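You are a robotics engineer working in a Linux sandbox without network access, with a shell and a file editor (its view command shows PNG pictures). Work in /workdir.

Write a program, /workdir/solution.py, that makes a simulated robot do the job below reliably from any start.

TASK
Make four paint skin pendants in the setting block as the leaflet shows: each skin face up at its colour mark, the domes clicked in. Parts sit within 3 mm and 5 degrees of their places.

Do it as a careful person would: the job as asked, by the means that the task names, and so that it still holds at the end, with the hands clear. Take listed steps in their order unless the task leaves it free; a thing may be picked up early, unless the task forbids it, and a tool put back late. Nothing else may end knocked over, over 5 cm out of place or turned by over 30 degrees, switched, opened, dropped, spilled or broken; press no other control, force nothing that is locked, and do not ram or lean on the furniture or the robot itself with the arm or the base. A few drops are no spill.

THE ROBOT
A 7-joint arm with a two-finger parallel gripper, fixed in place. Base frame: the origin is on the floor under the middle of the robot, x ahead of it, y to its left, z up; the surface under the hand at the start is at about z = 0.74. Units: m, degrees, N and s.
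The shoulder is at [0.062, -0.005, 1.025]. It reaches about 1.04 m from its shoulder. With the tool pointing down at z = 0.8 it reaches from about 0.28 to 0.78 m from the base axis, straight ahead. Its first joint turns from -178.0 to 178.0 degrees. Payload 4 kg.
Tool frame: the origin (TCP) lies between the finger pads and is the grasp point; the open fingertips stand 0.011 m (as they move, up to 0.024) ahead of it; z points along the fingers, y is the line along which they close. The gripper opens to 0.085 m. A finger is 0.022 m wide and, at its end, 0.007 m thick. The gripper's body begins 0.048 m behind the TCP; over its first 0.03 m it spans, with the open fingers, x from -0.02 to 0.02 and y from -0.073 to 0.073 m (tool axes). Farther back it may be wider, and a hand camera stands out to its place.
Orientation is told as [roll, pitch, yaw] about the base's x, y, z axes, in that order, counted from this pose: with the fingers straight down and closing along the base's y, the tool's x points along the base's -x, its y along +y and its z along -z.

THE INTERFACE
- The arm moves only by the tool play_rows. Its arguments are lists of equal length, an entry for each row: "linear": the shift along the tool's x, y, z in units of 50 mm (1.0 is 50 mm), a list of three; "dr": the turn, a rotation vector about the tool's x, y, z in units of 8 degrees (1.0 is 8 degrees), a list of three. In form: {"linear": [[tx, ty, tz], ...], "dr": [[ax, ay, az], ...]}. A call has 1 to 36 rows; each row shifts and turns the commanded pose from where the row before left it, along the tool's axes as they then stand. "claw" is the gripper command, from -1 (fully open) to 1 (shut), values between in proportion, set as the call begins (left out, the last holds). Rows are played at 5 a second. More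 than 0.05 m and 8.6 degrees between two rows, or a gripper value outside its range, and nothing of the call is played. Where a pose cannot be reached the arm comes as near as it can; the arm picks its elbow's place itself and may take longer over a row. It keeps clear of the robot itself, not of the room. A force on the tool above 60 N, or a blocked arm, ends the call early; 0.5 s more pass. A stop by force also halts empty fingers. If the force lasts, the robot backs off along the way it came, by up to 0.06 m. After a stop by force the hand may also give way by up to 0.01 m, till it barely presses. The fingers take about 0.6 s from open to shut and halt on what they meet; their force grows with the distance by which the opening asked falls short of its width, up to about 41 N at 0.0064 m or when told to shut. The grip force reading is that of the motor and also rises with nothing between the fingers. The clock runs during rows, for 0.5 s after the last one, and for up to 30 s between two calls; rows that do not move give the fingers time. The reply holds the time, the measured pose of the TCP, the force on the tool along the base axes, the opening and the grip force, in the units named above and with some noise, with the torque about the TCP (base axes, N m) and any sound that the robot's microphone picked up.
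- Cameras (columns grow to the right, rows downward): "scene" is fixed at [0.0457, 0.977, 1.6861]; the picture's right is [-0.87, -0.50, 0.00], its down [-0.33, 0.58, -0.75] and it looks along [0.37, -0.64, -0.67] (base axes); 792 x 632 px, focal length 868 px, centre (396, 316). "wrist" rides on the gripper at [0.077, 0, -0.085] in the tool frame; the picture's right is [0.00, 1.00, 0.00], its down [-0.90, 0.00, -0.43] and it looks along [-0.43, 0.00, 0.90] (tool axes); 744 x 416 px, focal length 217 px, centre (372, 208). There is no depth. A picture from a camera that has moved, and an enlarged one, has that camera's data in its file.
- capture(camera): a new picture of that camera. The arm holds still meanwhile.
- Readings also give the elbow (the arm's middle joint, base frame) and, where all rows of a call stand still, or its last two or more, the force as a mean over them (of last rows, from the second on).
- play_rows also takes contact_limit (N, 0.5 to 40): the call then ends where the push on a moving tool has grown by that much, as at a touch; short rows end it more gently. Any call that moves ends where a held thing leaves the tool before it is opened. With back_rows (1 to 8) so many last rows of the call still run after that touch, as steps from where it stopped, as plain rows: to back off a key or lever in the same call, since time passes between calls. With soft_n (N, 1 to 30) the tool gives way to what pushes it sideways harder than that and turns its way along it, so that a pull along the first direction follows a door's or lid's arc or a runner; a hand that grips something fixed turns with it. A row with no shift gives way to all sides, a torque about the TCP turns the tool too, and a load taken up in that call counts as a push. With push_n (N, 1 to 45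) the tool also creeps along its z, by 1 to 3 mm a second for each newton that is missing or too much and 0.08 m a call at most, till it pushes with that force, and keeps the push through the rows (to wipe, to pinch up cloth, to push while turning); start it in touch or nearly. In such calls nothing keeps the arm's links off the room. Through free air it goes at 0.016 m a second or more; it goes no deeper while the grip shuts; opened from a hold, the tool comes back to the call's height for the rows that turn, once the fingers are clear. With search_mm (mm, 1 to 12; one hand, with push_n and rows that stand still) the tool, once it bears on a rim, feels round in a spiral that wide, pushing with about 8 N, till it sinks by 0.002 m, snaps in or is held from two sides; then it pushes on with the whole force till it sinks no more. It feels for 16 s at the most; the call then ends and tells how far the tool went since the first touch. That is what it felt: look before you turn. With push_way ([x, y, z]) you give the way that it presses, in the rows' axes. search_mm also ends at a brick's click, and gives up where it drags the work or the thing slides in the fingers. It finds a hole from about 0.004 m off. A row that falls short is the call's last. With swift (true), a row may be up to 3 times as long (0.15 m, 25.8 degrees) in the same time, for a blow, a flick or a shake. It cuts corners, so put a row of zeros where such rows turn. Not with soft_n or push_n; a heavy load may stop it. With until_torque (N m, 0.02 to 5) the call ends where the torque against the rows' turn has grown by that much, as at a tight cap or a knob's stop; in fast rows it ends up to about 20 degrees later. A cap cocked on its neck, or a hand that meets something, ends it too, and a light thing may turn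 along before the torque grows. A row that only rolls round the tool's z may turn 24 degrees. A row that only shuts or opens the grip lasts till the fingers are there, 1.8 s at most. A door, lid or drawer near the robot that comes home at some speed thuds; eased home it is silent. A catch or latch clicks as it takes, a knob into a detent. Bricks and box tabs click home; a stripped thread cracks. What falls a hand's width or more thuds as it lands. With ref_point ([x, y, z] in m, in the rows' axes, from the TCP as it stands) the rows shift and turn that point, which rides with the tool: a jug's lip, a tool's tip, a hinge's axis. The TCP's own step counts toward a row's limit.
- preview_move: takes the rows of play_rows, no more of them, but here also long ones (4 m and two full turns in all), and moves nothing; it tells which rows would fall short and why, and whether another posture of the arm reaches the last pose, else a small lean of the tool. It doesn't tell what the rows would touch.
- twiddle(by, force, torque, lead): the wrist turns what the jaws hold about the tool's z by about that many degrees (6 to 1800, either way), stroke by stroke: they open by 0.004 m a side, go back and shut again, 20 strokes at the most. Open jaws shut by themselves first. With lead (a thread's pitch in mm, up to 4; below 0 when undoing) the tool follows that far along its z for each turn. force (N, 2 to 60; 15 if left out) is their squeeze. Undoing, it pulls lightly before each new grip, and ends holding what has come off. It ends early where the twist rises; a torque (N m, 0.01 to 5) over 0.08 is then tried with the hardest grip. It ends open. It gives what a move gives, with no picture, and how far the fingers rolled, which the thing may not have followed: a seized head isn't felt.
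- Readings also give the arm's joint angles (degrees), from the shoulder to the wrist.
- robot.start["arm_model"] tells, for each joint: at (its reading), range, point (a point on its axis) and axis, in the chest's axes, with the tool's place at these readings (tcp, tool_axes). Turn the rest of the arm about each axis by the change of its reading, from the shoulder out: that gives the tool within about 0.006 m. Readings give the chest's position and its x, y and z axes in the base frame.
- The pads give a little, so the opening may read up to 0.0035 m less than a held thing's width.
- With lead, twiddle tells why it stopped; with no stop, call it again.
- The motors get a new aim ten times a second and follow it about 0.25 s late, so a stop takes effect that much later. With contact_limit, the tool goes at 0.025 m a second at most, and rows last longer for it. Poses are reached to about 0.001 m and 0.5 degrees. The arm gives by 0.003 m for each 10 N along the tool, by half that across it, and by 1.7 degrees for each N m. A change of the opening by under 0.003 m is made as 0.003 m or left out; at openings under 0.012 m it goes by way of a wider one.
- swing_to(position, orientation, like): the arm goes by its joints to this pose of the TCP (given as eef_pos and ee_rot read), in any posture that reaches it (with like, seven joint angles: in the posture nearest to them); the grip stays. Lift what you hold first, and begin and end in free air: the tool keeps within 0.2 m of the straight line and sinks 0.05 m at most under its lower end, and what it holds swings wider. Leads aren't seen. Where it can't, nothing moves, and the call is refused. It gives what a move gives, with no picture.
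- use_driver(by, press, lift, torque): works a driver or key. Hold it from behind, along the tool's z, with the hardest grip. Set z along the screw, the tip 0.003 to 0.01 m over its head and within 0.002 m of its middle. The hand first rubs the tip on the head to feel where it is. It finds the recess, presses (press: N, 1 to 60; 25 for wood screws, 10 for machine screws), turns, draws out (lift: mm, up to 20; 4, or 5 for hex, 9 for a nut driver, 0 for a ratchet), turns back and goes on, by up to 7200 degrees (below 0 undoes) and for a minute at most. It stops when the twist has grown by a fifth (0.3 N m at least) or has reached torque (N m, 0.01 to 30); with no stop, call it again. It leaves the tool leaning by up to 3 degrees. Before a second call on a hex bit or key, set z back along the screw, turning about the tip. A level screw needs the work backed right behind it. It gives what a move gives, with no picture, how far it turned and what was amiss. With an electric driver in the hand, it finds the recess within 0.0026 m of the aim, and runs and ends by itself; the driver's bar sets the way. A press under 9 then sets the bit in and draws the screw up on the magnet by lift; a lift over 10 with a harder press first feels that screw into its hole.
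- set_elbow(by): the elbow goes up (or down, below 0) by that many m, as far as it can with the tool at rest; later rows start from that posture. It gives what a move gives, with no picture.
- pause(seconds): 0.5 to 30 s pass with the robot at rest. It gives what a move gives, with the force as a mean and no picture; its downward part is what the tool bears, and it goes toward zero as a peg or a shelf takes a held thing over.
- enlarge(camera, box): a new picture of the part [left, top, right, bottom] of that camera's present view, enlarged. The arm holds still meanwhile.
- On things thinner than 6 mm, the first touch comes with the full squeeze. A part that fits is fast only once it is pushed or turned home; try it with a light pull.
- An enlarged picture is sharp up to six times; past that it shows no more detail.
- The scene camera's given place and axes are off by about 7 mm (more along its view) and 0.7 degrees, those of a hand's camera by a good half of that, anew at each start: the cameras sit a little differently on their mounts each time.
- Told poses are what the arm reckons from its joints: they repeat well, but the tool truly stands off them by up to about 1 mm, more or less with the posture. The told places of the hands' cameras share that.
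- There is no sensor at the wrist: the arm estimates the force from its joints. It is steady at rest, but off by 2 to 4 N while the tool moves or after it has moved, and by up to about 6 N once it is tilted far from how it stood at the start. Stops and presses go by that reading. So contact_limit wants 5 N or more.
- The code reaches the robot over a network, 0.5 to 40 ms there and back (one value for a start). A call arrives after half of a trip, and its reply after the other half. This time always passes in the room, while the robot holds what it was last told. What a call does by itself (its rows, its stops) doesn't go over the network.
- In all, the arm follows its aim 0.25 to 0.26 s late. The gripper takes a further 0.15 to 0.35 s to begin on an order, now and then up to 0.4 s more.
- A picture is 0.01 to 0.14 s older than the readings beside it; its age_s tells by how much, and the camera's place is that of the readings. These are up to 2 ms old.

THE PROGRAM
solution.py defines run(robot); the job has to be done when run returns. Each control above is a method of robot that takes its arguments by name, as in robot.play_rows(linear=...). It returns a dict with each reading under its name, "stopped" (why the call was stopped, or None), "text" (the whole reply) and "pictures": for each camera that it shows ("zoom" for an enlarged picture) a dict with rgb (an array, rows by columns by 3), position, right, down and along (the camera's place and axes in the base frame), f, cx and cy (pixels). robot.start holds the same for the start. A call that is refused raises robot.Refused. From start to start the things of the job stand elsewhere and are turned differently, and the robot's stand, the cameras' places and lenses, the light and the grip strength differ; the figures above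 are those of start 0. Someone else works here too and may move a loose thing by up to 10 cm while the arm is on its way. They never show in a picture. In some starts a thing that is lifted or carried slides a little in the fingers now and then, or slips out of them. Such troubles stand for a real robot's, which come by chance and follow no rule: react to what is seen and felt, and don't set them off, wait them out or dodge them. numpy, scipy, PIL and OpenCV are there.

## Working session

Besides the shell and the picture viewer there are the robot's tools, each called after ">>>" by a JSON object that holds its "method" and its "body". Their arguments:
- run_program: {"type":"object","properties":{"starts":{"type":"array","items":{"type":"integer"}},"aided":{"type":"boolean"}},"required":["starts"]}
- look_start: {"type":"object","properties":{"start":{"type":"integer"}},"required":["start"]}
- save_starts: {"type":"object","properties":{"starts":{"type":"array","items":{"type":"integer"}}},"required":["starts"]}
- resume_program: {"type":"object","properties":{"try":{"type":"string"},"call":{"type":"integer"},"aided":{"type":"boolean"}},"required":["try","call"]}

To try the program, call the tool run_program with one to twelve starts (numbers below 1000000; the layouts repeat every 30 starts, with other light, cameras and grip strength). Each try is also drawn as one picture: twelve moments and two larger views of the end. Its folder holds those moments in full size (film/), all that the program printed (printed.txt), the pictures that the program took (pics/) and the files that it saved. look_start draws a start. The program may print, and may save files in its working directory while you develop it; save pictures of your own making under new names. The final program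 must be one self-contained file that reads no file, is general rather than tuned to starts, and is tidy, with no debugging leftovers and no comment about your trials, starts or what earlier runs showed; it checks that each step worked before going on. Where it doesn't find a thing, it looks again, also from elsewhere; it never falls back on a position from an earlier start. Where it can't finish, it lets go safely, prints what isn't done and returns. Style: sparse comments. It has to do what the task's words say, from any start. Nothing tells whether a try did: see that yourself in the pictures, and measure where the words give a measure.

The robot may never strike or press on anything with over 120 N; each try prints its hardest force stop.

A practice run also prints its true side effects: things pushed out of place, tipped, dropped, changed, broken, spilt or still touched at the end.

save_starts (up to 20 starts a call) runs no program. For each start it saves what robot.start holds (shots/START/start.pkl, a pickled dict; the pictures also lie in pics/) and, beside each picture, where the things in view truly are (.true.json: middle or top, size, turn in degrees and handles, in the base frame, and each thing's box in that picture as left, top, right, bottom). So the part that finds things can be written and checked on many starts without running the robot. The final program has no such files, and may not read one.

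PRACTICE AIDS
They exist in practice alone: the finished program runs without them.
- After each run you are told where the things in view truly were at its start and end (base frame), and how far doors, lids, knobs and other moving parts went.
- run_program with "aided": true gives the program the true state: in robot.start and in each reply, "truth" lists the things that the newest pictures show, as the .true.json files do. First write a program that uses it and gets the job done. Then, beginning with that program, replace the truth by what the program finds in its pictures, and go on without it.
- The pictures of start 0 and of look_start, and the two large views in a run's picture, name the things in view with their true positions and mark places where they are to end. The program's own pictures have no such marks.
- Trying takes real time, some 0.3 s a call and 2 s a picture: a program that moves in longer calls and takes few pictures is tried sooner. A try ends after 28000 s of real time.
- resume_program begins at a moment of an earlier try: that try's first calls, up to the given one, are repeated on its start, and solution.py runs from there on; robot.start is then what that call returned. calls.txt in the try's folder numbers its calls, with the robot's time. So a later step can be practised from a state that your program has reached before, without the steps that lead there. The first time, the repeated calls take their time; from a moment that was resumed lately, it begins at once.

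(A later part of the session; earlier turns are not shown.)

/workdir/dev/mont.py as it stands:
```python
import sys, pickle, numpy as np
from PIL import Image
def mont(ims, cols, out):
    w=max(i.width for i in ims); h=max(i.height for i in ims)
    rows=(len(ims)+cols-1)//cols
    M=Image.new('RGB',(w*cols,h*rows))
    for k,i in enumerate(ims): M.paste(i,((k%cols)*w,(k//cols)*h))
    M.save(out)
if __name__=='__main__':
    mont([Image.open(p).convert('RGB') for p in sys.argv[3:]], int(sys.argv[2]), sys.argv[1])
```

View /workdir/dev/m1.png

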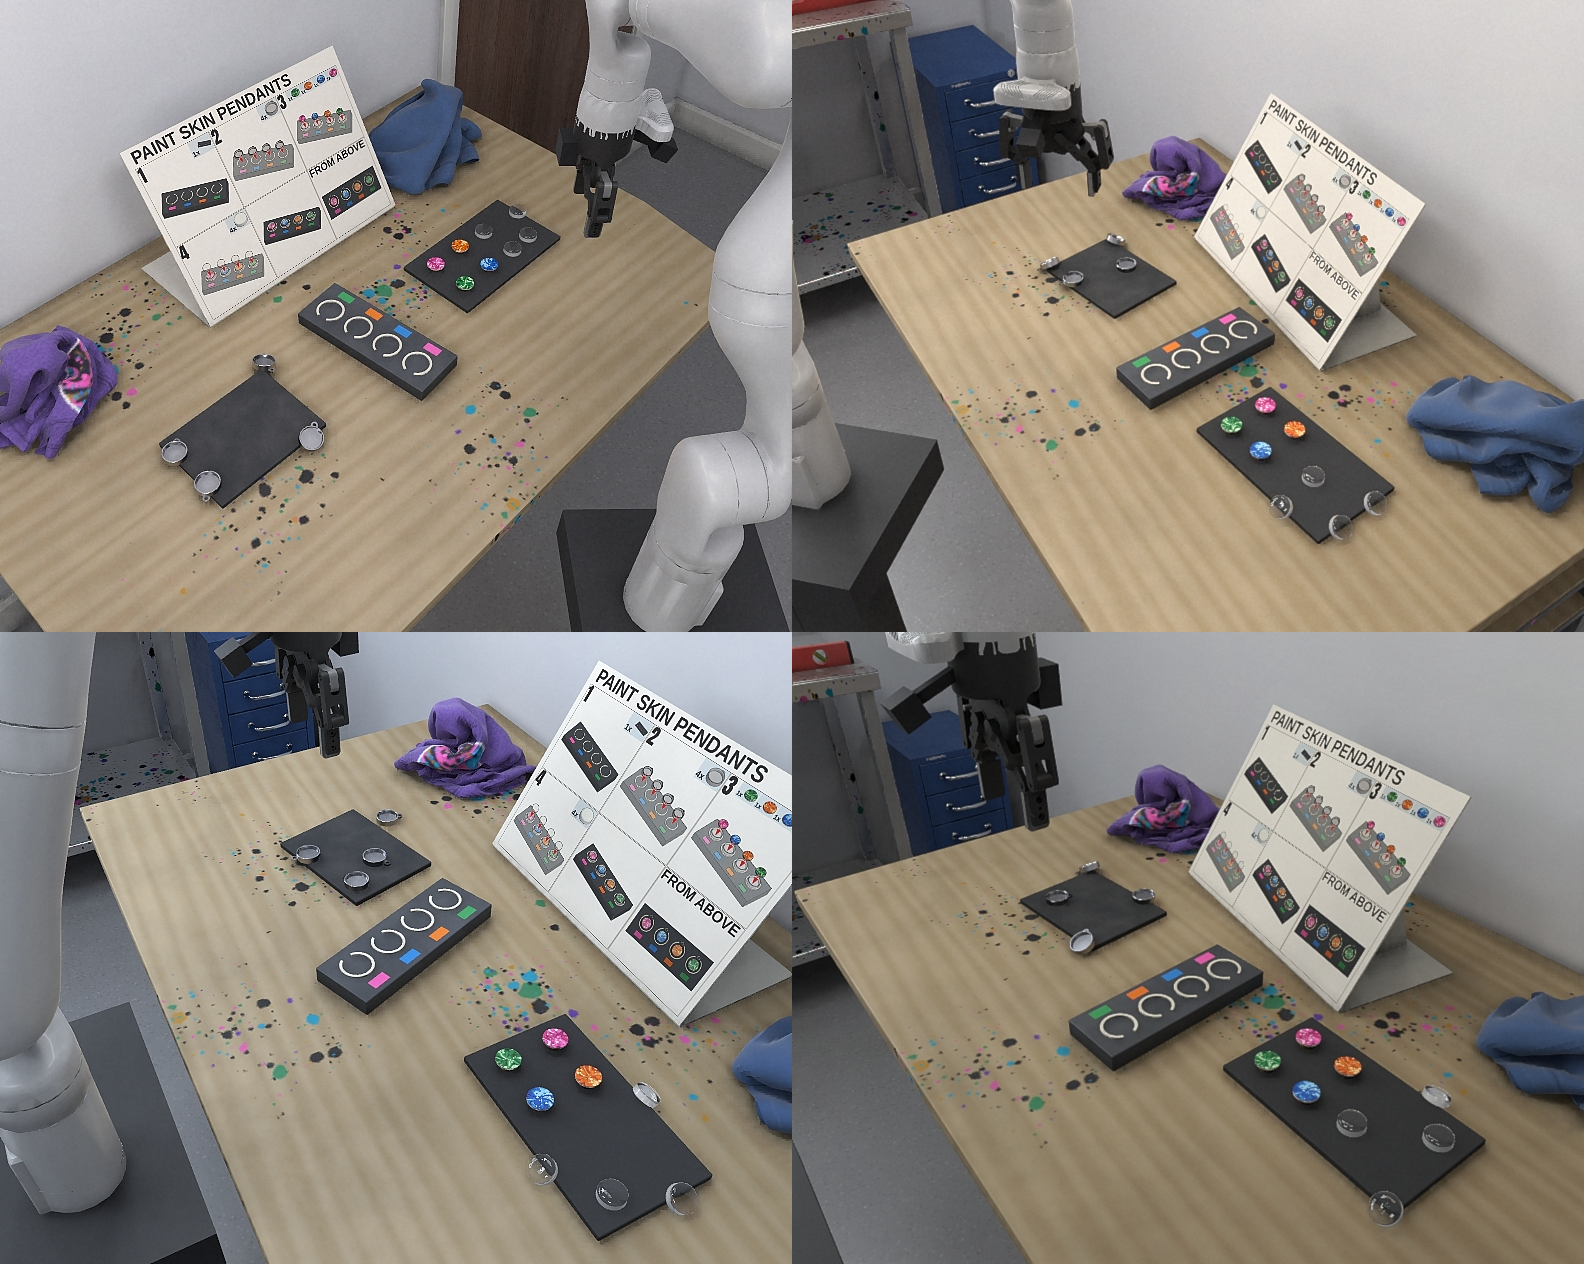

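```bash
cd /workdir; cat > solution.py <<'E'
import numpy as np, json
def run(robot):
    print(json.dumps(robot.start.get('truth'),indent=0)[:3000])
    def z(cam,b):
        r=robot.enlarge(camera=cam,box=b)
        p=r['pictures']['zoom']
        print(b,p['rgb'].shape,{k:v for k,v in p.items() if k!='rgb'}, r['clock'])
    z('scene',[0,40,330,410])
    z('scene',[30,170,200,305])
    z('scene',[110,110,280,245])
    z('scene',[190,60,360,195])
    z('scene',[90,255,260,390])
    z('scene',[160,170,330,305])
    z('scene',[240,250,400,400])
    z('scene',[240,330,340,410])
    z('scene',[270,450,402,555])
    z('scene',[150,490,282,595])
    z('scene',[360,180,492,285])
    z('scene',[370,130,502,235])
E
```

```text
(no output)
```

>>> {"method": "run_program", "body": {"starts": [1], "aided": true}}

```text
start 1: the program crashed; ended at 0 s after 1 calls; force stops 0; side effects: none; picture: runs/004_start1/film.png
truly, at the start (base frame, m): setting block middle [0.611, 0.188, 0.753], turned -98.0 degrees; pendant tray middle [0.638, 0.367, 0.751], turned -174.0 degrees; pink paint skin disc middle [0.587, 0.007, 0.76], turned -90.0 degrees; pendant tray middle [0.555, 0.494, 0.754], turned -78.0 degrees; blue paint skin disc middle [0.522, -0.055, 0.76], turned -90.0 degrees; pendant tray middle [0.626, 0.546, 0.752], turned 126.0 degrees; orange paint skin disc middle [0.587, -0.055, 0.76], turned -90.0 degrees; pendant tray middle [0.537, 0.427, 0.754], turned 76.0 degrees; green paint skin disc middle [0.522, 0.007, 0.76], turned -90.0 degrees; clear dome middle [0.487, -0.118, 0.755], turned 18.0 degrees; clear dome middle [0.485, -0.202, 0.755], turned 102.0 degrees; clear dome middle [0.587, -0.118, 0.755], turned -90.0 degrees; clear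 dome middle [0.622, -0.165, 0.755], turned -179.0 degrees; paint skin board middle [0.557, -0.083, 0.749], turned -90.0 degrees; pendant tray board middle [0.557, 0.447, 0.744], turned -90.0 degrees
truly, at the end (base frame, m): setting block middle [0.611, 0.188, 0.753], turned -98.0 degrees; pendant tray middle [0.638, 0.367, 0.751], turned -174.0 degrees; pink paint skin disc middle [0.587, 0.007, 0.76], turned -90.0 degrees; pendant tray middle [0.555, 0.494, 0.754], turned -78.0 degrees; blue paint skin disc middle [0.522, -0.055, 0.76], turned -90.0 degrees; pendant tray middle [0.626, 0.546, 0.752], turned 126.0 degrees; orange paint skin disc middle [0.587, -0.055, 0.76], turned -90.0 degrees; pendant tray middle [0.537, 0.427, 0.754], turned 76.0 degrees; green paint skin disc middle [0.522, 0.007, 0.76], turned -90.0 degrees; clear dome middle [0.487, -0.118, 0.755], turned 18.0 degrees; clear dome middle [0.485, -0.202, 0.755], turned 102.0 degrees; clear dome middle [0.587, -0.118, 0.755], turned -90.0 degrees; clear dome middle [0.622, -0.165, 0.755], turned -179.0 degrees; paint skin board middle [0.557, -0.083, 0.749], turned -90.0 degrees; pendant tray board middle [0.557, 0.447, 0.744], turned -90.0 degrees
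: [
0.029,
0.029,
0.002
],
"yaw": -90.0,
"tilt": 0,
"foot_top_z": [
0.759,
0.761
]
},
{
"name": "pendant tray",
"centre": [
0.555,
0.494,
0.754
],
"size": [
0.036,
0.044,
0.01
],
"yaw": -78.0,
"tilt": 0,
"foot_top_z": [
0.749,
0.758
]
},
{
"name": "blue paint skin disc",
"centre": [
0.522,
-0.055,
0.76
],
"size": [
0.029,
0.029,
0.002
],
"yaw": -90.0,
"tilt": 0,
"foot_top_z": [
0.759,
0.761
]
},
{
"name": "pendant tray",
"centre": [
0.626,
0.546,
0.752
],
"size": [
0.036,
0.044,
0.01
],
"yaw": 126.0,
"tilt": 25,
"foot_top_z": [
0.737,
0.768
]
},
{
"name": "orange paint skin disc",
"centre": [
0.587,
-0.055,
0.76
],
"size": [
0.029,
0.029,
0.002
],
"yaw": -90.0,
"tilt": 0,
"foot_top_z": [
0.759,
0.761
]
},
{
"name": "pendant tray",
"centre": [
0.537,
0.427,
0.754
],
"size": [
0.036,
0.044,
0.01
],
"yaw": 76.0,
"tilt": 0,
"foot_top_z": [
0.749,
0.758
]
},
{
"name": "green paint skin disc",
"centre": [
0.522,
0.007,
0.76
],
"size": [
0.029,
0.029,
0.002
],
"yaw": -90.0,
"tilt": 0,
"foot_top_z": [
0.759,
0.761
]
},
{
"name": "clear dome",
"centre": [
0.487,
-0.118,
0.755
],
"size": [
0.03,
0.03,
0.013
],
"yaw": 18.0,
"tilt": 0,
"foot_top_z": [
0.749,
0.762
]
},
{
"name": "clear dome",
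"centre": [
0.485,
-0.202,
0.755
],
"size": [
0.03,
0.03,
0.013
],
"yaw": 102.0,
"tilt": 0,
"foot_top_z": [
0.749,
0.762
]
},
{
"name": "clear dome",
"centre": [
0.587,
-0.118,
0.755
],
"size": [
0.03,
0.03,
0.013
],
"yaw": -90.0,
"tilt": 0,
"foot_top_z": [
0.749,
0.762
]
},
{
"name": "clear dome",
"centre": [
0.622,
-0.165,
0.755
],
"size": [
0.03,
0.03,
0.013
],
"yaw": -179.0,
"tilt": 0,
"foot_top_z": [
0.749,
0.762
]
},
{
"name": "paint skin board",
"centre": [
0.557,
-0.083,
0.749
],
"size": [
0.25,
0.145,
0.019
],
"yaw": -90.0,
"tilt": 0,
"foot_top_z": [
0.74,
0.759
]
},
{
"name": "pendant tray board",
"centre": [
0.557,
0.447,
0.744
],
"size": [
0.19,
0.145,
0.009
],
"yaw": -90.0,
"tilt": 0,
"foot_top_z": [
0.74,
0.749
]
}
]
Traceback (most recent call last):
  File "solution.py", line 8, in run
    z('scene',[0,40,330,410])
    ~^^^^^^^^^^^^^^^^^^^^^^^^
  File "solution.py", line 7, in z
    print(b,p['rgb'].shape,{k:v for k,v in p.items() if k!='rgb'}, r['clock'])
                                                                   ~^^^^^^^^^
KeyError: 'clock'
```

```bash
cd /workdir; sed -i "s/, r\['clock'\])/, [k for k in r])/; /json.dumps/d" solution.py; cat solution.py | head -8
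```

```text
import numpy as np, json
def run(robot):
    def z(cam,b):
        r=robot.enlarge(camera=cam,box=b)
        p=r['pictures']['zoom']
        print(b,p['rgb'].shape,{k:v for k,v in p.items() if k!='rgb'}, [k for k in r])
    z('scene',[0,40,330,410])
    z('scene',[30,170,200,305])
```

>>> {"method": "run_program", "body": {"starts": [1], "aided": true}}

```text
start 1: the program ran to its end; ended at 0 s after 12 calls; force stops 0; side effects: none; picture: runs/005_start1/film.png
truly, at the start (base frame, m): setting block middle [0.611, 0.188, 0.753], turned -98.0 degrees; pendant tray middle [0.638, 0.367, 0.751], turned -174.0 degrees; pink paint skin disc middle [0.587, 0.007, 0.76], turned -90.0 degrees; pendant tray middle [0.555, 0.494, 0.754], turned -78.0 degrees; blue paint skin disc middle [0.522, -0.055, 0.76], turned -90.0 degrees; pendant tray middle [0.626, 0.546, 0.752], turned 126.0 degrees; orange paint skin disc middle [0.587, -0.055, 0.76], turned -90.0 degrees; pendant tray middle [0.537, 0.427, 0.754], turned 76.0 degrees; green paint skin disc middle [0.522, 0.007, 0.76], turned -90.0 degrees; clear dome middle [0.487, -0.118, 0.755], turned 18.0 degrees; clear dome middle [0.485, -0.202, 0.755], turned 102.0 degrees; clear dome middle [0.587, -0.118, 0.755], turned -90.0 degrees; clear dome middle [0.622, -0.165, 0.755], turned -179.0 degrees; paint skin board middle [0.557, -0.083, 0.749], turned -90.0 degrees; pendant tray board middle [0.557, 0.447, 0.744], turned -90.0 degrees
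truly, at the end (base frame, m): setting block middle [0.611, 0.188, 0.753], turned -98.0 degrees; pendant tray middle [0.638, 0.367, 0.751], turned -174.0 degrees; pink paint skin disc middle [0.587, 0.007, 0.76], turned -90.0 degrees; pendant tray middle [0.555, 0.494, 0.754], turned -78.0 degrees; blue paint skin disc middle [0.522, -0.055, 0.76], turned -90.0 degrees; pendant tray middle [0.626, 0.546, 0.752], turned 126.0 degrees; orange paint skin disc middle [0.587, -0.055, 0.76], turned -90.0 degrees; pendant tray middle [0.537, 0.427, 0.754], turned 76.0 degrees; green paint skin disc middle [0.522, 0.007, 0.76], turned -90.0 degrees; clear dome middle [0.487, -0.118, 0.755], turned 18.0 degrees; clear dome middle [0.485, -0.202, 0.755], turned 102.0 degrees; clear dome middle [0.587, -0.118, 0.755], turned -90.0 degrees; clear dome middle [0.622, -0.165, 0.755], turned -179.0 degrees; paint skin board middle [0.557, -0.083, 0.749], turned -90.0 degrees; pendant tray board middle [0.557, 0.447, 0.744], turned -90.0 degrees
92, 3) {'position': array([0.2855, 0.7338, 1.5742]), 'right': array([-0.9343, -0.3566,  0.    ]), 'down': array([-0.2816,  0.7379, -0.6134]), 'along': array([ 0.2187, -0.5731, -0.7898]), 'f': 3281.8, 'cx': 1099.5, 'cy': 681.7, 'age_s': 0.105} ['stopped', 'text', '4.66 times; it has an f, cx and cy of its own', 'truth', 'pictures']
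[240, 250, 400, 400] (632, 792, 3) {'position': array([0.2855, 0.7338, 1.5742]), 'right': array([-0.9343, -0.3566,  0.    ]), 'down': array([-0.2816,  0.7379, -0.6134]), 'along': array([ 0.2187, -0.5731, -0.7898]), 'f': 2968.0, 'cx': 716.2, 'cy': 278.1, 'age_s': 0.125} ['stopped', 'text', '4.21 times; it has an f, cx and cy of its own', 'truth', 'pictures']
[240, 330, 340, 410] (632, 792, 3) {'position': array([0.2855, 0.7338, 1.5742]), 'right': array([-0.9343, -0.3566,  0.    ]), 'down': array([-0.2816,  0.7379, -0.6134]), 'along': array([ 0.2187, -0.5731, -0.7898]), 'f': 5565.0, 'cx': 1233.4, 'cy': -110.6, 'age_s': 0.088} ['stopped', 'text', '7.90 times; it has an f, cx and cy of its own', 'truth', 'pictures']
[270, 450, 402, 555] (632, 792, 3) {'position': array([0.2855, 0.7338, 1.5742]), 'right': array([-0.9343, -0.3566,  0.    ]), 'down': array([-0.2816,  0.7379, -0.6134]), 'along': array([ 0.2187, -0.5731, -0.7898]), 'f': 4226.6, 'cx': 756.0, 'cy': -803.0, 'age_s': 0.118} ['stopped', 'text', '6.00 times; it has an f, cx and cy of its own', 'truth', 'pictures']
[150, 490, 282, 595] (632, 792, 3) {'position': array([0.2855, 0.7338, 1.5742]), 'right': array([-0.9343, -0.3566,  0.    ]), 'down': array([-0.2816,  0.7379, -0.6134]), 'along': array([ 0.2187, -0.5731, -0.7898]), 'f': 4226.6, 'cx': 1476.0, 'cy': -1043.0, 'age_s': 0.081} ['stopped', 'text', '6.00 times; it has an f, cx and cy of its own', 'truth', 'pictures']
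[360, 180, 492, 285] (632, 792, 3) {'position': array([0.2855, 0.7338, 1.5742]), 'right': array([-0.9343, -0.3566,  0.    ]), 'down': array([-0.2816,  0.7379, -0.6134]), 'along': array([ 0.2187, -0.5731, -0.7898]), 'f': 4226.6, 'cx': 216.0, 'cy': 817.0, 'age_s': 0.111} ['stopped', 'text', '6.00 times; it has an f, cx and cy of its own', 'truth', 'pictures']
[370, 130, 502, 235] (632, 792, 3) {'position': array([0.2855, 0.7338, 1.5742]), 'right': array([-0.9343, -0.3566,  0.    ]), 'down': array([-0.2816,  0.7379, -0.6134]), 'along': array([ 0.2187, -0.5731, -0.7898]), 'f': 4226.6, 'cx': 156.0, 'cy': 1117.0, 'age_s': 0.074} ['stopped', 'text', '6.00 times; it has an f, cx and cy of its own', 'truth', 'pictures']
```

```bash
cd /workdir; ls runs/005_start1 runs/005_start1/pics; cat runs/005_start1/calls.txt; P=runs/005_start1/pics; python3 dev/mont.py dev/m1.png 2 $(ls $P/*zoom*.png | sed -n 3,6p);  python3 dev/mont.py dev/m2.png 2 $(ls $P/*zoom*.png | sed -n '8,12p' | grep -v xx | head -5 | sed -n '1p;3,5p')
```

```text
runs/005_start1:
calls.txt
film
film.png
pics
printed.txt
solution.py

runs/005_start1/pics:
000_scene.json
000_scene.png
000_wrist.json
000_wrist.png
001_zoom.json
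001_zoom.png
002_zoom.json
002_zoom.png
003_zoom.json
003_zoom.png
004_zoom.json
004_zoom.png
005_zoom.json
005_zoom.png
006_zoom.json
006_zoom.png
007_zoom.json
007_zoom.png
008_zoom.json
008_zoom.png
009_zoom.json
009_zoom.png
010_zoom.json
010_zoom.png
011_zoom.json
011_zoom.png
012_zoom.json
012_zoom.png
1 0.0 s enlarge
2 0.1 s enlarge
3 0.1 s enlarge
4 0.1 s enlarge
5 0.1 s enlarge
6 0.1 s enlarge
7 0.2 s enlarge
8 0.2 s enlarge
9 0.2 s enlarge
10 0.3 s enlarge
11 0.3 s enlarge
12 0.3 s enlarge
```

View /workdir/dev/m1.png

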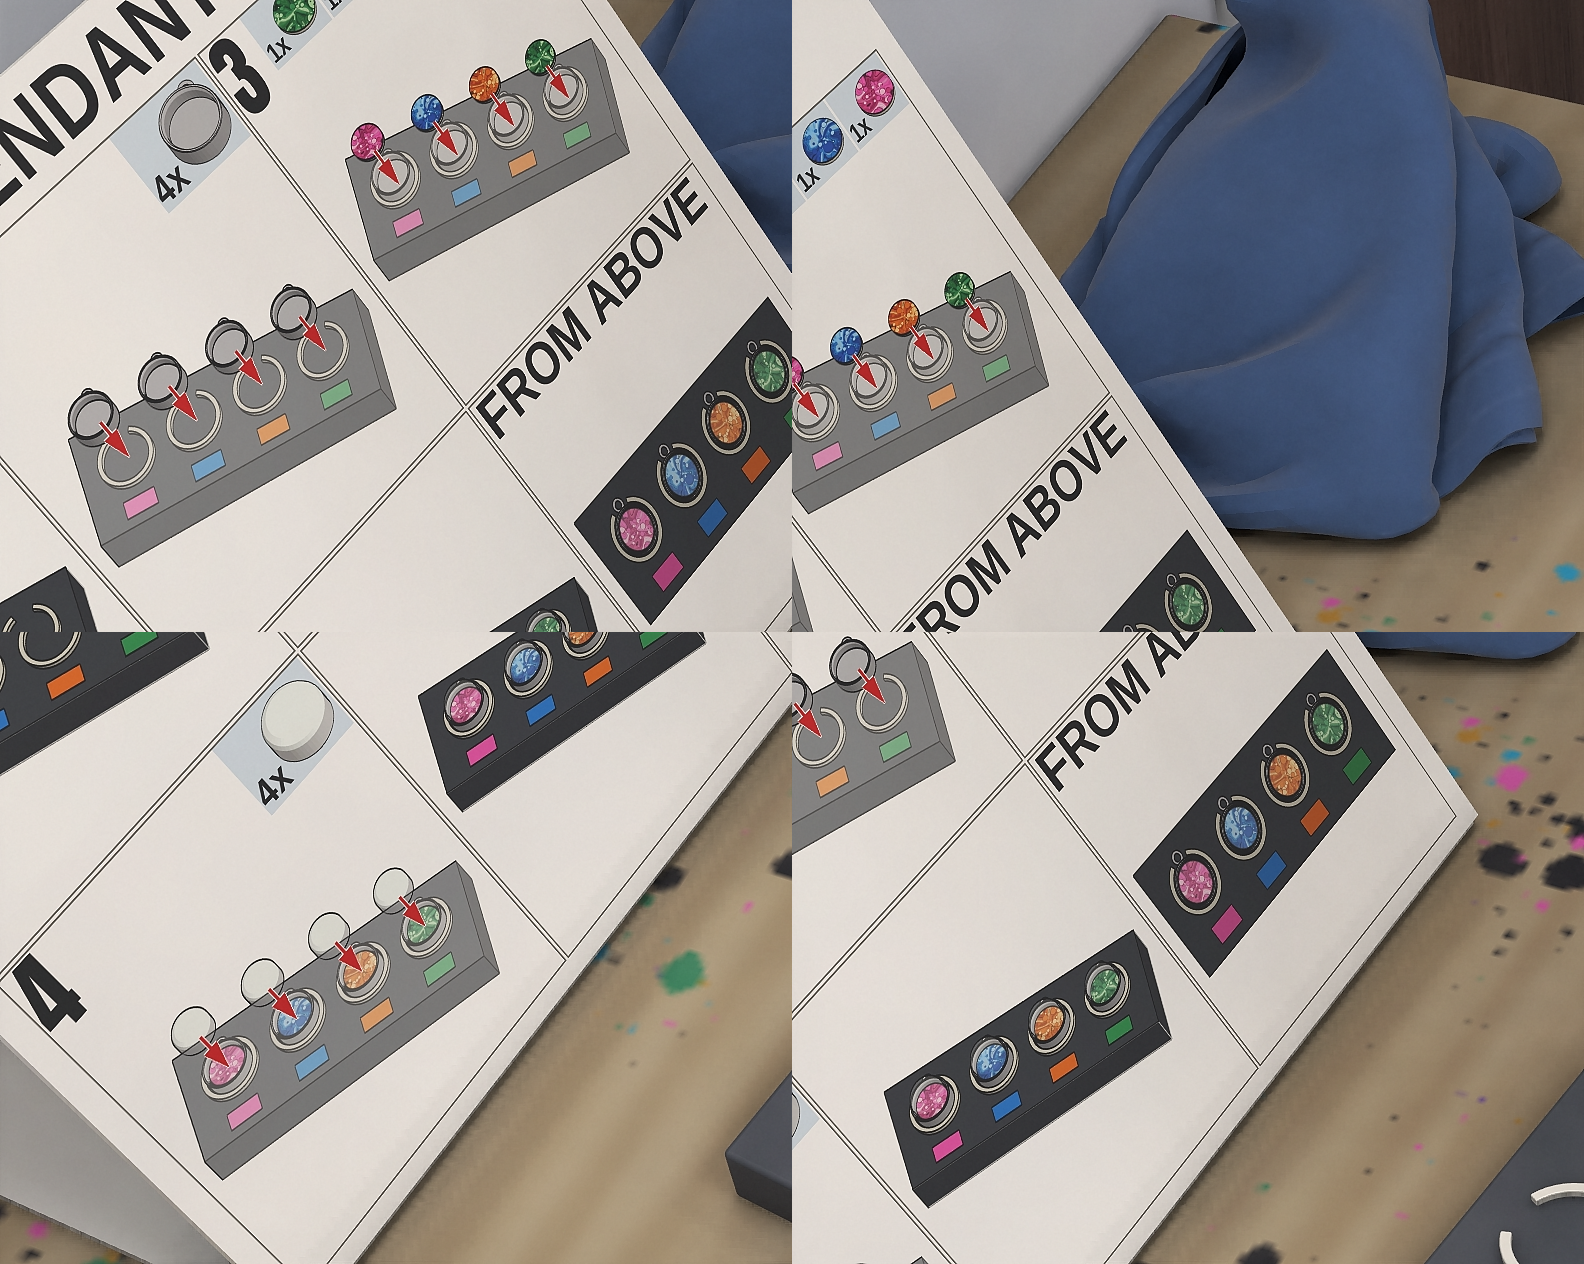

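View /workdir/dev/m2.png

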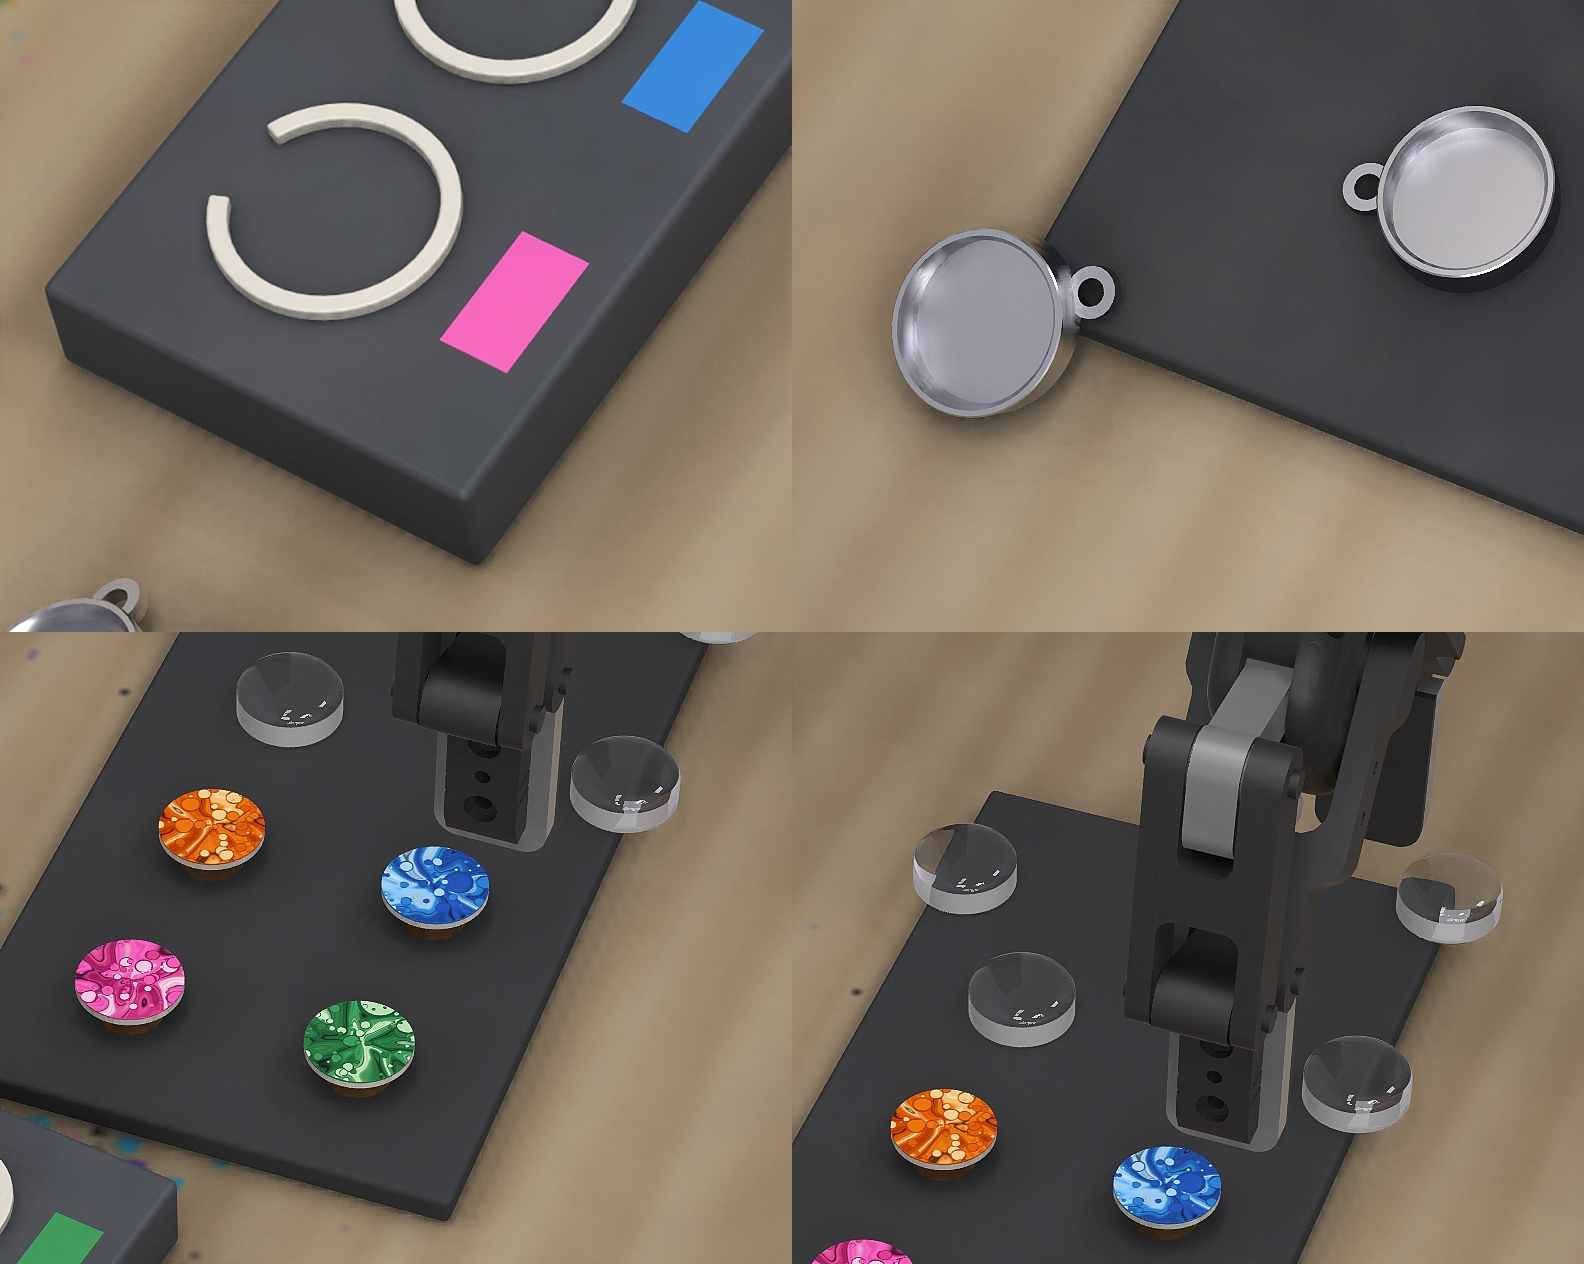

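```bash
cd /workdir; cat > dev/base.py <<'E'
import numpy as np, json, pickle, time, os
from scipy.spatial.transform import Rotation as Rot
R0=np.diag([-1.,1.,-1.])
def rot_of(e): return Rot.from_euler('xyz',e,degrees=True).as_matrix()@R0
def down(yaw): return rot_of([0,0,yaw])
class Arm:
    def __init__(s,robot):
        s.r=robot; s.take(robot.start); s.log=[]
    def take(s,r):
        if 'eef_pos' in r:
            s.last=r; s.p=np.array(r['eef_pos'],float); s.R=rot_of(r['ee_rot'])
        return r
    def rows(s,p,R,step=0.04,turn=8.0):
        rv=Rot.from_matrix(s.R.T@R).as_rotvec()
        n=int(max(1,np.ceil(np.linalg.norm(p-s.p)/step),np.ceil(np.degrees(np.linalg.norm(rv))/turn)))
        lin=[];dr=[];Rc=s.R
        for i in range(n):
            lin.append((Rc.T@(p-s.p)/n/0.05).tolist()); dr.append((np.degrees(rv)/n/8).tolist())
            Rc=Rc@Rot.from_rotvec(rv/n).as_matrix()
        return lin,dr
    def move(s,p,R=None,step=0.04,still=0,**kw):
        p=np.array(p,float); R=s.R if R is None else R
        lin,dr=s.rows(p,R,step)
        lin+=[[0,0,0]]*still; dr+=[[0,0,0]]*still
        t=time.time()
        r=s.take(s.r.play_rows(linear=lin,dr=dr,**kw))
        print('move',np.round(p,4),'err mm',np.round((s.p-p)*1e3,1),'deg',np.round(np.degrees(Rot.from_matrix(R.T@s.R).as_rotvec()),2),'F',r['contact_force'],'gap',r['finger_gap'],r['grasp_force'],'q',r['joint angles'],'t',r['clock'],r['stopped'],list(r['pictures']),'%.1fs'%(time.time()-t))
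        return r
    def snap(s,box=None,tag='',cam='wrist'):
        t=time.time()
        r=s.r.capture(camera=cam) if box is None else s.r.enlarge(camera=cam,box=[int(v) for v in box])
        pic=r['pictures'][cam if box is None else 'zoom']
        s.log.append(dict(pic=pic,p=s.p.copy(),R=s.R.copy(),tag=tag,truth=r.get('truth'),gap=s.last['finger_gap']))
        print('snap',tag,box,pic['rgb'].shape,pic['f'],pic['cx'],pic['cy'],'%.1fs'%(time.time()-t))
        return pic
    def save(s): pickle.dump(s.log,open('log.pkl','wb'))
def project(pic,P):
    d=np.asarray(P,float)-pic['position']
    z=d@pic['along']
    return np.stack([pic['cx']+pic['f']*(d@pic['right'])/z,pic['cy']+pic['f']*(d@pic['down'])/z],-1)
E
cat dev/base.py > solution.py; cat >> solution.py <<'E'
def run(robot):
    print(os.getcwd(), os.listdir('.'))
    a=Arm(robot)
    T=robot.start['truth']; T=T['things'] if isinstance(T,dict) else T
    g=lambda n:[np.array(t['centre']) for t in T if t['name']==n]
    B=g('setting block')[0]
    r=a.move([0.5,0.15,0.98],down(0)); print(r['text'])
    def look(P,h,yaw,half,tag):
        a.move(P+[0,0,h],down(yaw),still=2)
        pic=a.snap(tag=tag)
        u,v=project(pic,P)
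        a.snap([u-half,v-half*416/744,u+half,v+half*416/744],tag=tag)
    print(robot.preview_move(linear=[[0,0,0]],dr=[[0,0,10]])['text'])
    print(robot.preview_move(linear=[[0,0,0]],dr=[[0,0,-10]])['text'])
    look(B,0.12,0,140,'block')
    look(B,0.12,60,140,'block')
    look(B,0.12,120,140,'block')
    look(B,0.12,180,140,'block')
    look(B,0.12,90,140,'block')
    for P in g('pendant tray'): look(P,0.07,60,62,'tray')
    a.move([0.5,0.15,0.9],down(60))
    for P in g('clear dome'): look(P,0.07,60,62,'dome')
    for P in g('pink paint skin disc'): look(P,0.07,60,62,'skin')
    a.save()
E
```

```text
(no output)
```

>>> {"method": "run_program", "body": {"starts": [0], "aided": true}}

```text
start 0: the program ran to its end; ended at 34 s after 46 calls; force stops 0; side effects: none; picture: runs/006_start0/film.png
truly, at the start (base frame, m): setting block middle [0.618, 0.243, 0.753], turned -179.0 degrees; pendant tray middle [0.531, 0.358, 0.752], turned -64.0 degrees; pink paint skin disc middle [0.626, 0.014, 0.76], turned -87.0 degrees; pendant tray middle [0.672, 0.351, 0.754], turned 156.0 degrees; blue paint skin disc middle [0.564, -0.051, 0.76], turned -87.0 degrees; pendant tray middle [0.658, 0.441, 0.754], turned -149.0 degrees; orange paint skin disc middle [0.629, -0.048, 0.76], turned -87.0 degrees; pendant tray middle [0.614, 0.533, 0.751], turned -108.0 degrees; green paint skin disc middle [0.561, 0.011, 0.76], turned -87.0 degrees; clear dome middle [0.567, -0.114, 0.755], turned -87.0 degrees; clear dome middle [0.593, -0.209, 0.753], turned 169.0 degrees; clear dome middle [0.632, -0.111, 0.755], turned -87.0 degrees; clear dome middle [0.682, -0.127, 0.753], turned 104.0 degrees; paint skin board middle [0.6, -0.078,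 0.749], turned -87.0 degrees
truly, at the end (base frame, m): setting block middle [0.618, 0.243, 0.753], turned -179.0 degrees; pendant tray middle [0.531, 0.358, 0.752], turned -64.0 degrees; pink paint skin disc middle [0.626, 0.014, 0.76], turned -87.0 degrees; pendant tray middle [0.672, 0.351, 0.754], turned 156.0 degrees; blue paint skin disc middle [0.564, -0.051, 0.76], turned -87.0 degrees; pendant tray middle [0.658, 0.441, 0.754], turned -149.0 degrees; orange paint skin disc middle [0.629, -0.048, 0.76], turned -87.0 degrees; pendant tray middle [0.614, 0.533, 0.751], turned -108.0 degrees; green paint skin disc middle [0.561, 0.011, 0.76], turned -87.0 degrees; clear dome middle [0.567, -0.114, 0.755], turned -87.0 degrees; clear dome middle [0.593, -0.209, 0.753], turned 169.0 degrees; clear dome middle [0.632, -0.111, 0.755], turned -87.0 degrees; clear dome middle [0.682, -0.127, 0.753], turned 104.0 degrees; paint skin board middle [0.6, -0.078, 0.749], turned -87.0 degrees; pendant leaflet middle [0.877, 0.133, 0.873], turned -91.0 degrees; pair of blue shorts middle [0.883, -0.233, 0.773], its own corners (two of the hem, then the upper outer ends) [[0.929, -0.244, 0.741], [0.92, -0.114, 0.741], [0.816, -0.115, 0.746], [0.79, -0.263, 0.742]], the middle of its top edge [0.863, -0.158, 0.741], 18% lying open
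.4 -0.5  0.1] F [1.9, 0.5, 1.4] gap 0.0853 0.0 q [36.2, 80.2, 44.7, 2.0, -44.4, 97.7, -154.8] t 22.0 None [] 0.3s
snap tray None (416, 744, 3) 216.9 372.0 208.0 0.3s
snap tray [np.float64(405.45150532807713), np.float64(245.12195998348508), np.float64(529.4515053280771), np.float64(314.4552933168184)] (416, 744, 3) 1301.2 -198.0 -221.0 0.2s
move [0.5  0.15 0.9 ] err mm [ 0.1 -1.6  0.1] deg [-0.  -0.4 -0.1] F [0.6, 2.1, -0.4] gap 0.0853 0.0 q [50.1, 36.1, 50.2, 97.2, -31.3, 61.5, -109.9] t 25.0 None [] 0.5s
move [ 0.567 -0.114  0.825] err mm [0.2 0.4 1.3] deg [ 0.1  0.4 -0.2] F [0.1, 1.8, 0.5] gap 0.0853 0.0 q [12.6, 47.6, 43.9, 89.7, -36.7, 57.9, -77.9] t 27.5 None [] 0.4s
snap dome None (416, 744, 3) 216.9 372.0 208.0 0.5s
snap dome [np.float64(308.4889671682623), np.float64(176.43289010802093), np.float64(432.4889671682623), np.float64(245.76622344135424)] (416, 744, 3) 1301.2 384.0 193.0 0.3s
move [ 0.593 -0.209  0.823] err mm [-0.9 -0.2 -0.3] deg [-0.3  0.1  0.2] F [-0.6, 0.5, 0.4] gap 0.0853 0.1 q [0.3, 53.3, 43.3, 77.1, -37.5, 64.4, -72.6] t 29.1 None [] 0.3s
snap dome None (416, 744, 3) 216.9 372.0 208.0 0.3s
snap dome [np.float64(307.00661681848186), np.float64(178.29679427769452), np.float64(431.00661681848186), np.float64(247.63012761102783)] (416, 744, 3) 1301.2 390.0 181.0 0.3s
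move [ 0.632 -0.111  0.825] err mm [-0.1  0.5  0. ] deg [0.1 0.2 0.1] F [1.4, 0.2, -0.3] gap 0.0853 0.1 q [10.3, 54.1, 43.3, 74.7, -37.4, 65.4, -84.0] t 30.7 None [] 0.3s
snap dome None (416, 744, 3) 216.9 372.0 208.0 0.3s
snap dome [np.float64(307.6440425465123), np.float64(176.8048923606025), np.float64(431.6440425465123), np.float64(246.13822569393582)] (416, 744, 3) 1288.8 389.8 190.2 0.3s
move [ 0.682 -0.127  0.823] err mm [ 0.2 -0.5  0. ] deg [ 0.1 -0.3 -0.4] F [-0.8, 0.6, 1.7] gap 0.0853 0.1 q [5.2, 60.0, 42.1, 59.7, -37.8, 72.3, -87.3] t 32.0 None [] 0.2s
snap dome None (416, 744, 3) 216.9 372.0 208.0 0.4s
snap dome [np.float64(308.824240753378), np.float64(176.96684807150476), np.float64(432.824240753378), np.float64(246.30018140483807)] (416, 744, 3) 1288.8 383.9 190.2 0.3s
move [0.626 0.014 0.83 ] err mm [0.7 1.1 0.6] deg [0.  0.  0.4] F [-0.3, 1.7, 0.7] gap 0.0853 0.1 q [24.1, 52.3, 44.4, 78.2, -37.8, 64.6, -95.1] t 33.8 None [] 0.3s
snap skin None (416, 744, 3) 216.9 372.0 208.0 0.4s
snap skin [np.float64(308.22562921308423), np.float64(175.31544609333386), np.float64(432.22562921308423), np.float64(244.64877942666718)] (416, 744, 3) 1301.2 384.0 199.0 0.3s
```

```bash
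cd /workdir; ls runs/006_start0; grep -v ^snap runs/006_start0/printed.txt | cut -c1-260 | head -50; P=runs/006_start0/pics; ls $P | head -30; python3 dev/mont.py dev/m1.png 2 $(ls $P/*zoom*.png | sed -n '1p;4p;6,9p');  python3 dev/mont.py dev/m2.png 2 $(ls $P/*zoom*.png | sed -n '10,14p') $(ls $P/*wrist.png | sed -n 2p)
```

```text
calls.txt
film
film.png
log.pkl
pics
printed.txt
solution.py
/workdir/runs/006_start0 ['.link', 'solution.py', 'printed.txt', 'pics']
move [0.5  0.15 0.98] err mm [0.1 0.5 0.7] deg [0.2 0.  0. ] F [0.7, 0.5, 0.7] gap 0.0853 0.1 q [52.4, 30.8, 53.3, 88.9, -25.2, 73.3, -175.6] t 1.9 None [] 0.4s
clock: 1.9
eef_pos: [0.5001, 0.1505, 0.9807]
ee_rot: [-0.2, 0.0, 0.0]
contact_force: [0.7, 0.5, 0.7]
ft_torque: [0.0, 0.14, 0.04]
finger_gap: 0.0853
grasp_force: 0.1
joint angles: [52.4, 30.8, 53.3, 88.9, -25.2, 73.3, -175.6]
elbow: [0.2, 0.1688, 1.3841]
joints allow a turn about the tool's z of: [30.0, -360.0]
chest position: [0.0, 0.0001, 1.0247]
chest axes: [[1.0, 0.0, 0.0], [0.0, 1.0, 0.0], [0.0, 0.0, 1.0]]
would fall short: row 1 (row 1: joint 6, 7 at its end (1 is at the shoulder); short by 0.001 m and 44.0 degrees; another posture of the arm reaches the last pose)
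every row is in reach
move [0.618 0.243 0.873] err mm [-0.5 -0.1 -0.1] deg [0.  0.1 0. ] F [0.0, 0.1, -0.9] gap 0.0853 0.1 q [47.8, 58.6, 59.7, 64.6, -48.3, 80.5, -175.5] t 3.9 None [] 0.3s
move [0.618 0.243 0.873] err mm [0.5 0.3 0.3] deg [-0.1 -0.5  0.3] F [0.4, 0.2, 0.9] gap 0.0853 0.1 q [44.2, 54.8, 48.5, 64.8, -39.7, 75.7, -120.0] t 6.5 None [] 0.4s
move [0.618 0.243 0.873] err mm [-0.1 -0.3  0.1] deg [-0.2  0.  -0.2] F [-0.4, -0.6, -0.3] gap 0.0853 0.0 q [39.6, 52.1, 36.4, 63.9, -29.3, 72.7, -65.5] t 9.0 None [] 0.5s
move [0.618 0.243 0.873] err mm [-0.4 -0.3  0.2] deg [-0.1  0.2  0. ] F [1.5, 1.5, 0.8] gap 0.0853 0.0 q [33.6, 49.6, 21.9, 64.2, -17.5, 69.0, -12.6] t 11.6 None [] 0.4s
move [0.618 0.243 0.873] err mm [-0.3 -0.2  0. ] deg [-0.1  0.2  0.2] F [-0.3, 1.8, -0.7] gap 0.0853 0.1 q [41.8, 53.3, 41.7, 64.0, -33.4, 74.1, -93.6] t 15.0 None [] 0.6s
move [0.531 0.358 0.822] err mm [-0.7 -0.1  0.1] deg [-0.1  0.2 -0.1] F [0.0, 1.8, 0.6] gap 0.0853 0.0 q [59.5, 56.7, 47.6, 72.2, -41.6, 68.6, -130.2] t 16.7 None [] 0.3s
move [0.672 0.351 0.824] err mm [0.2 0.2 0.3] deg [-0.2 -0.3 -0.2] F [0.6, 0.7, 0.3] gap 0.0853 0.1 q [38.9, 71.3, 44.8, 29.7, -42.3, 86.7, -138.2] t 18.6 None [] 0.3s
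move [0.658 0.441 0.824] err mm [  3.8 -29.   -0.4] deg [ 0.2 -0.4  0.2] F [0.0, 1.1, 1.1] gap 0.0853 0.0 q [35.3, 80.1, 43.6, 2.4, -43.4, 97.8, -153.8] t 20.6 None [] 0.4s
move [0.614 0.533 0.821] err mm [  42.3 -110.5    2.2] deg [ 0.4 -0.5  0.1] F [1.9, 0.5, 1.4] gap 0.0853 0.0 q [36.2, 80.2, 44.7, 2.0, -44.4, 97.7, -154.8] t 22.0 None [] 0.3s
move [0.5  0.15 0.9 ] err mm [ 0.1 -1.6  0.1] deg [-0.  -0.4 -0.1] F [0.6, 2.1, -0.4] gap 0.0853 0.0 q [50.1, 36.1, 50.2, 97.2, -31.3, 61.5, -109.9] t 25.0 None [] 0.5s
move [ 0.567 -0.114  0.825] err mm [0.2 0.4 1.3] deg [ 0.1  0.4 -0.2] F [0.1, 1.8, 0.5] gap 0.0853 0.0 q [12.6, 47.6, 43.9, 89.7, -36.7, 57.9, -77.9] t 27.5 None [] 0.4s
move [ 0.593 -0.209  0.823] err mm [-0.9 -0.2 -0.3] deg [-0.3  0.1  0.2] F [-0.6, 0.5, 0.4] gap 0.0853 0.1 q [0.3, 53.3, 43.3, 77.1, -37.5, 64.4, -72.6] t 29.1 None [] 0.3s
move [ 0.632 -0.111  0.825] err mm [-0.1  0.5  0. ] deg [0.1 0.2 0.1] F [1.4, 0.2, -0.3] gap 0.0853 0.1 q [10.3, 54.1, 43.3, 74.7, -37.4, 65.4, -84.0] t 30.7 None [] 0.3s
move [ 0.682 -0.127  0.823] err mm [ 0.2 -0.5  0. ] deg [ 0.1 -0.3 -0.4] F [-0.8, 0.6, 1.7] gap 0.0853 0.1 q [5.2, 60.0, 42.1, 59.7, -37.8, 72.3, -87.3] t 32.0 None [] 0.2s
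move [0.626 0.014 0.83 ] err mm [0.7 1.1 0.6] deg [0.  0.  0.4] F [-0.3, 1.7, 0.7] gap 0.0853 0.1 q [24.1, 52.3, 44.4, 78.2, -37.8, 64.6, -95.1] t 33.8 None [] 0.3s
000_scene.json
000_scene.png
000_wrist.json
000_wrist.png
005_wrist.json
005_wrist.png
006_zoom.json
006_zoom.png
009_wrist.json
009_wrist.png
010_zoom.json
010_zoom.png
012_wrist.json
012_wrist.png
013_zoom.json
013_zoom.png
016_wrist.json
016_wrist.png
017_zoom.json
017_zoom.png
019_wrist.json
019_wrist.png
020_zoom.json
020_zoom.png
023_wrist.json
023_wrist.png
024_zoom.json
024_zoom.png
026_wrist.json
026_wrist.png
```

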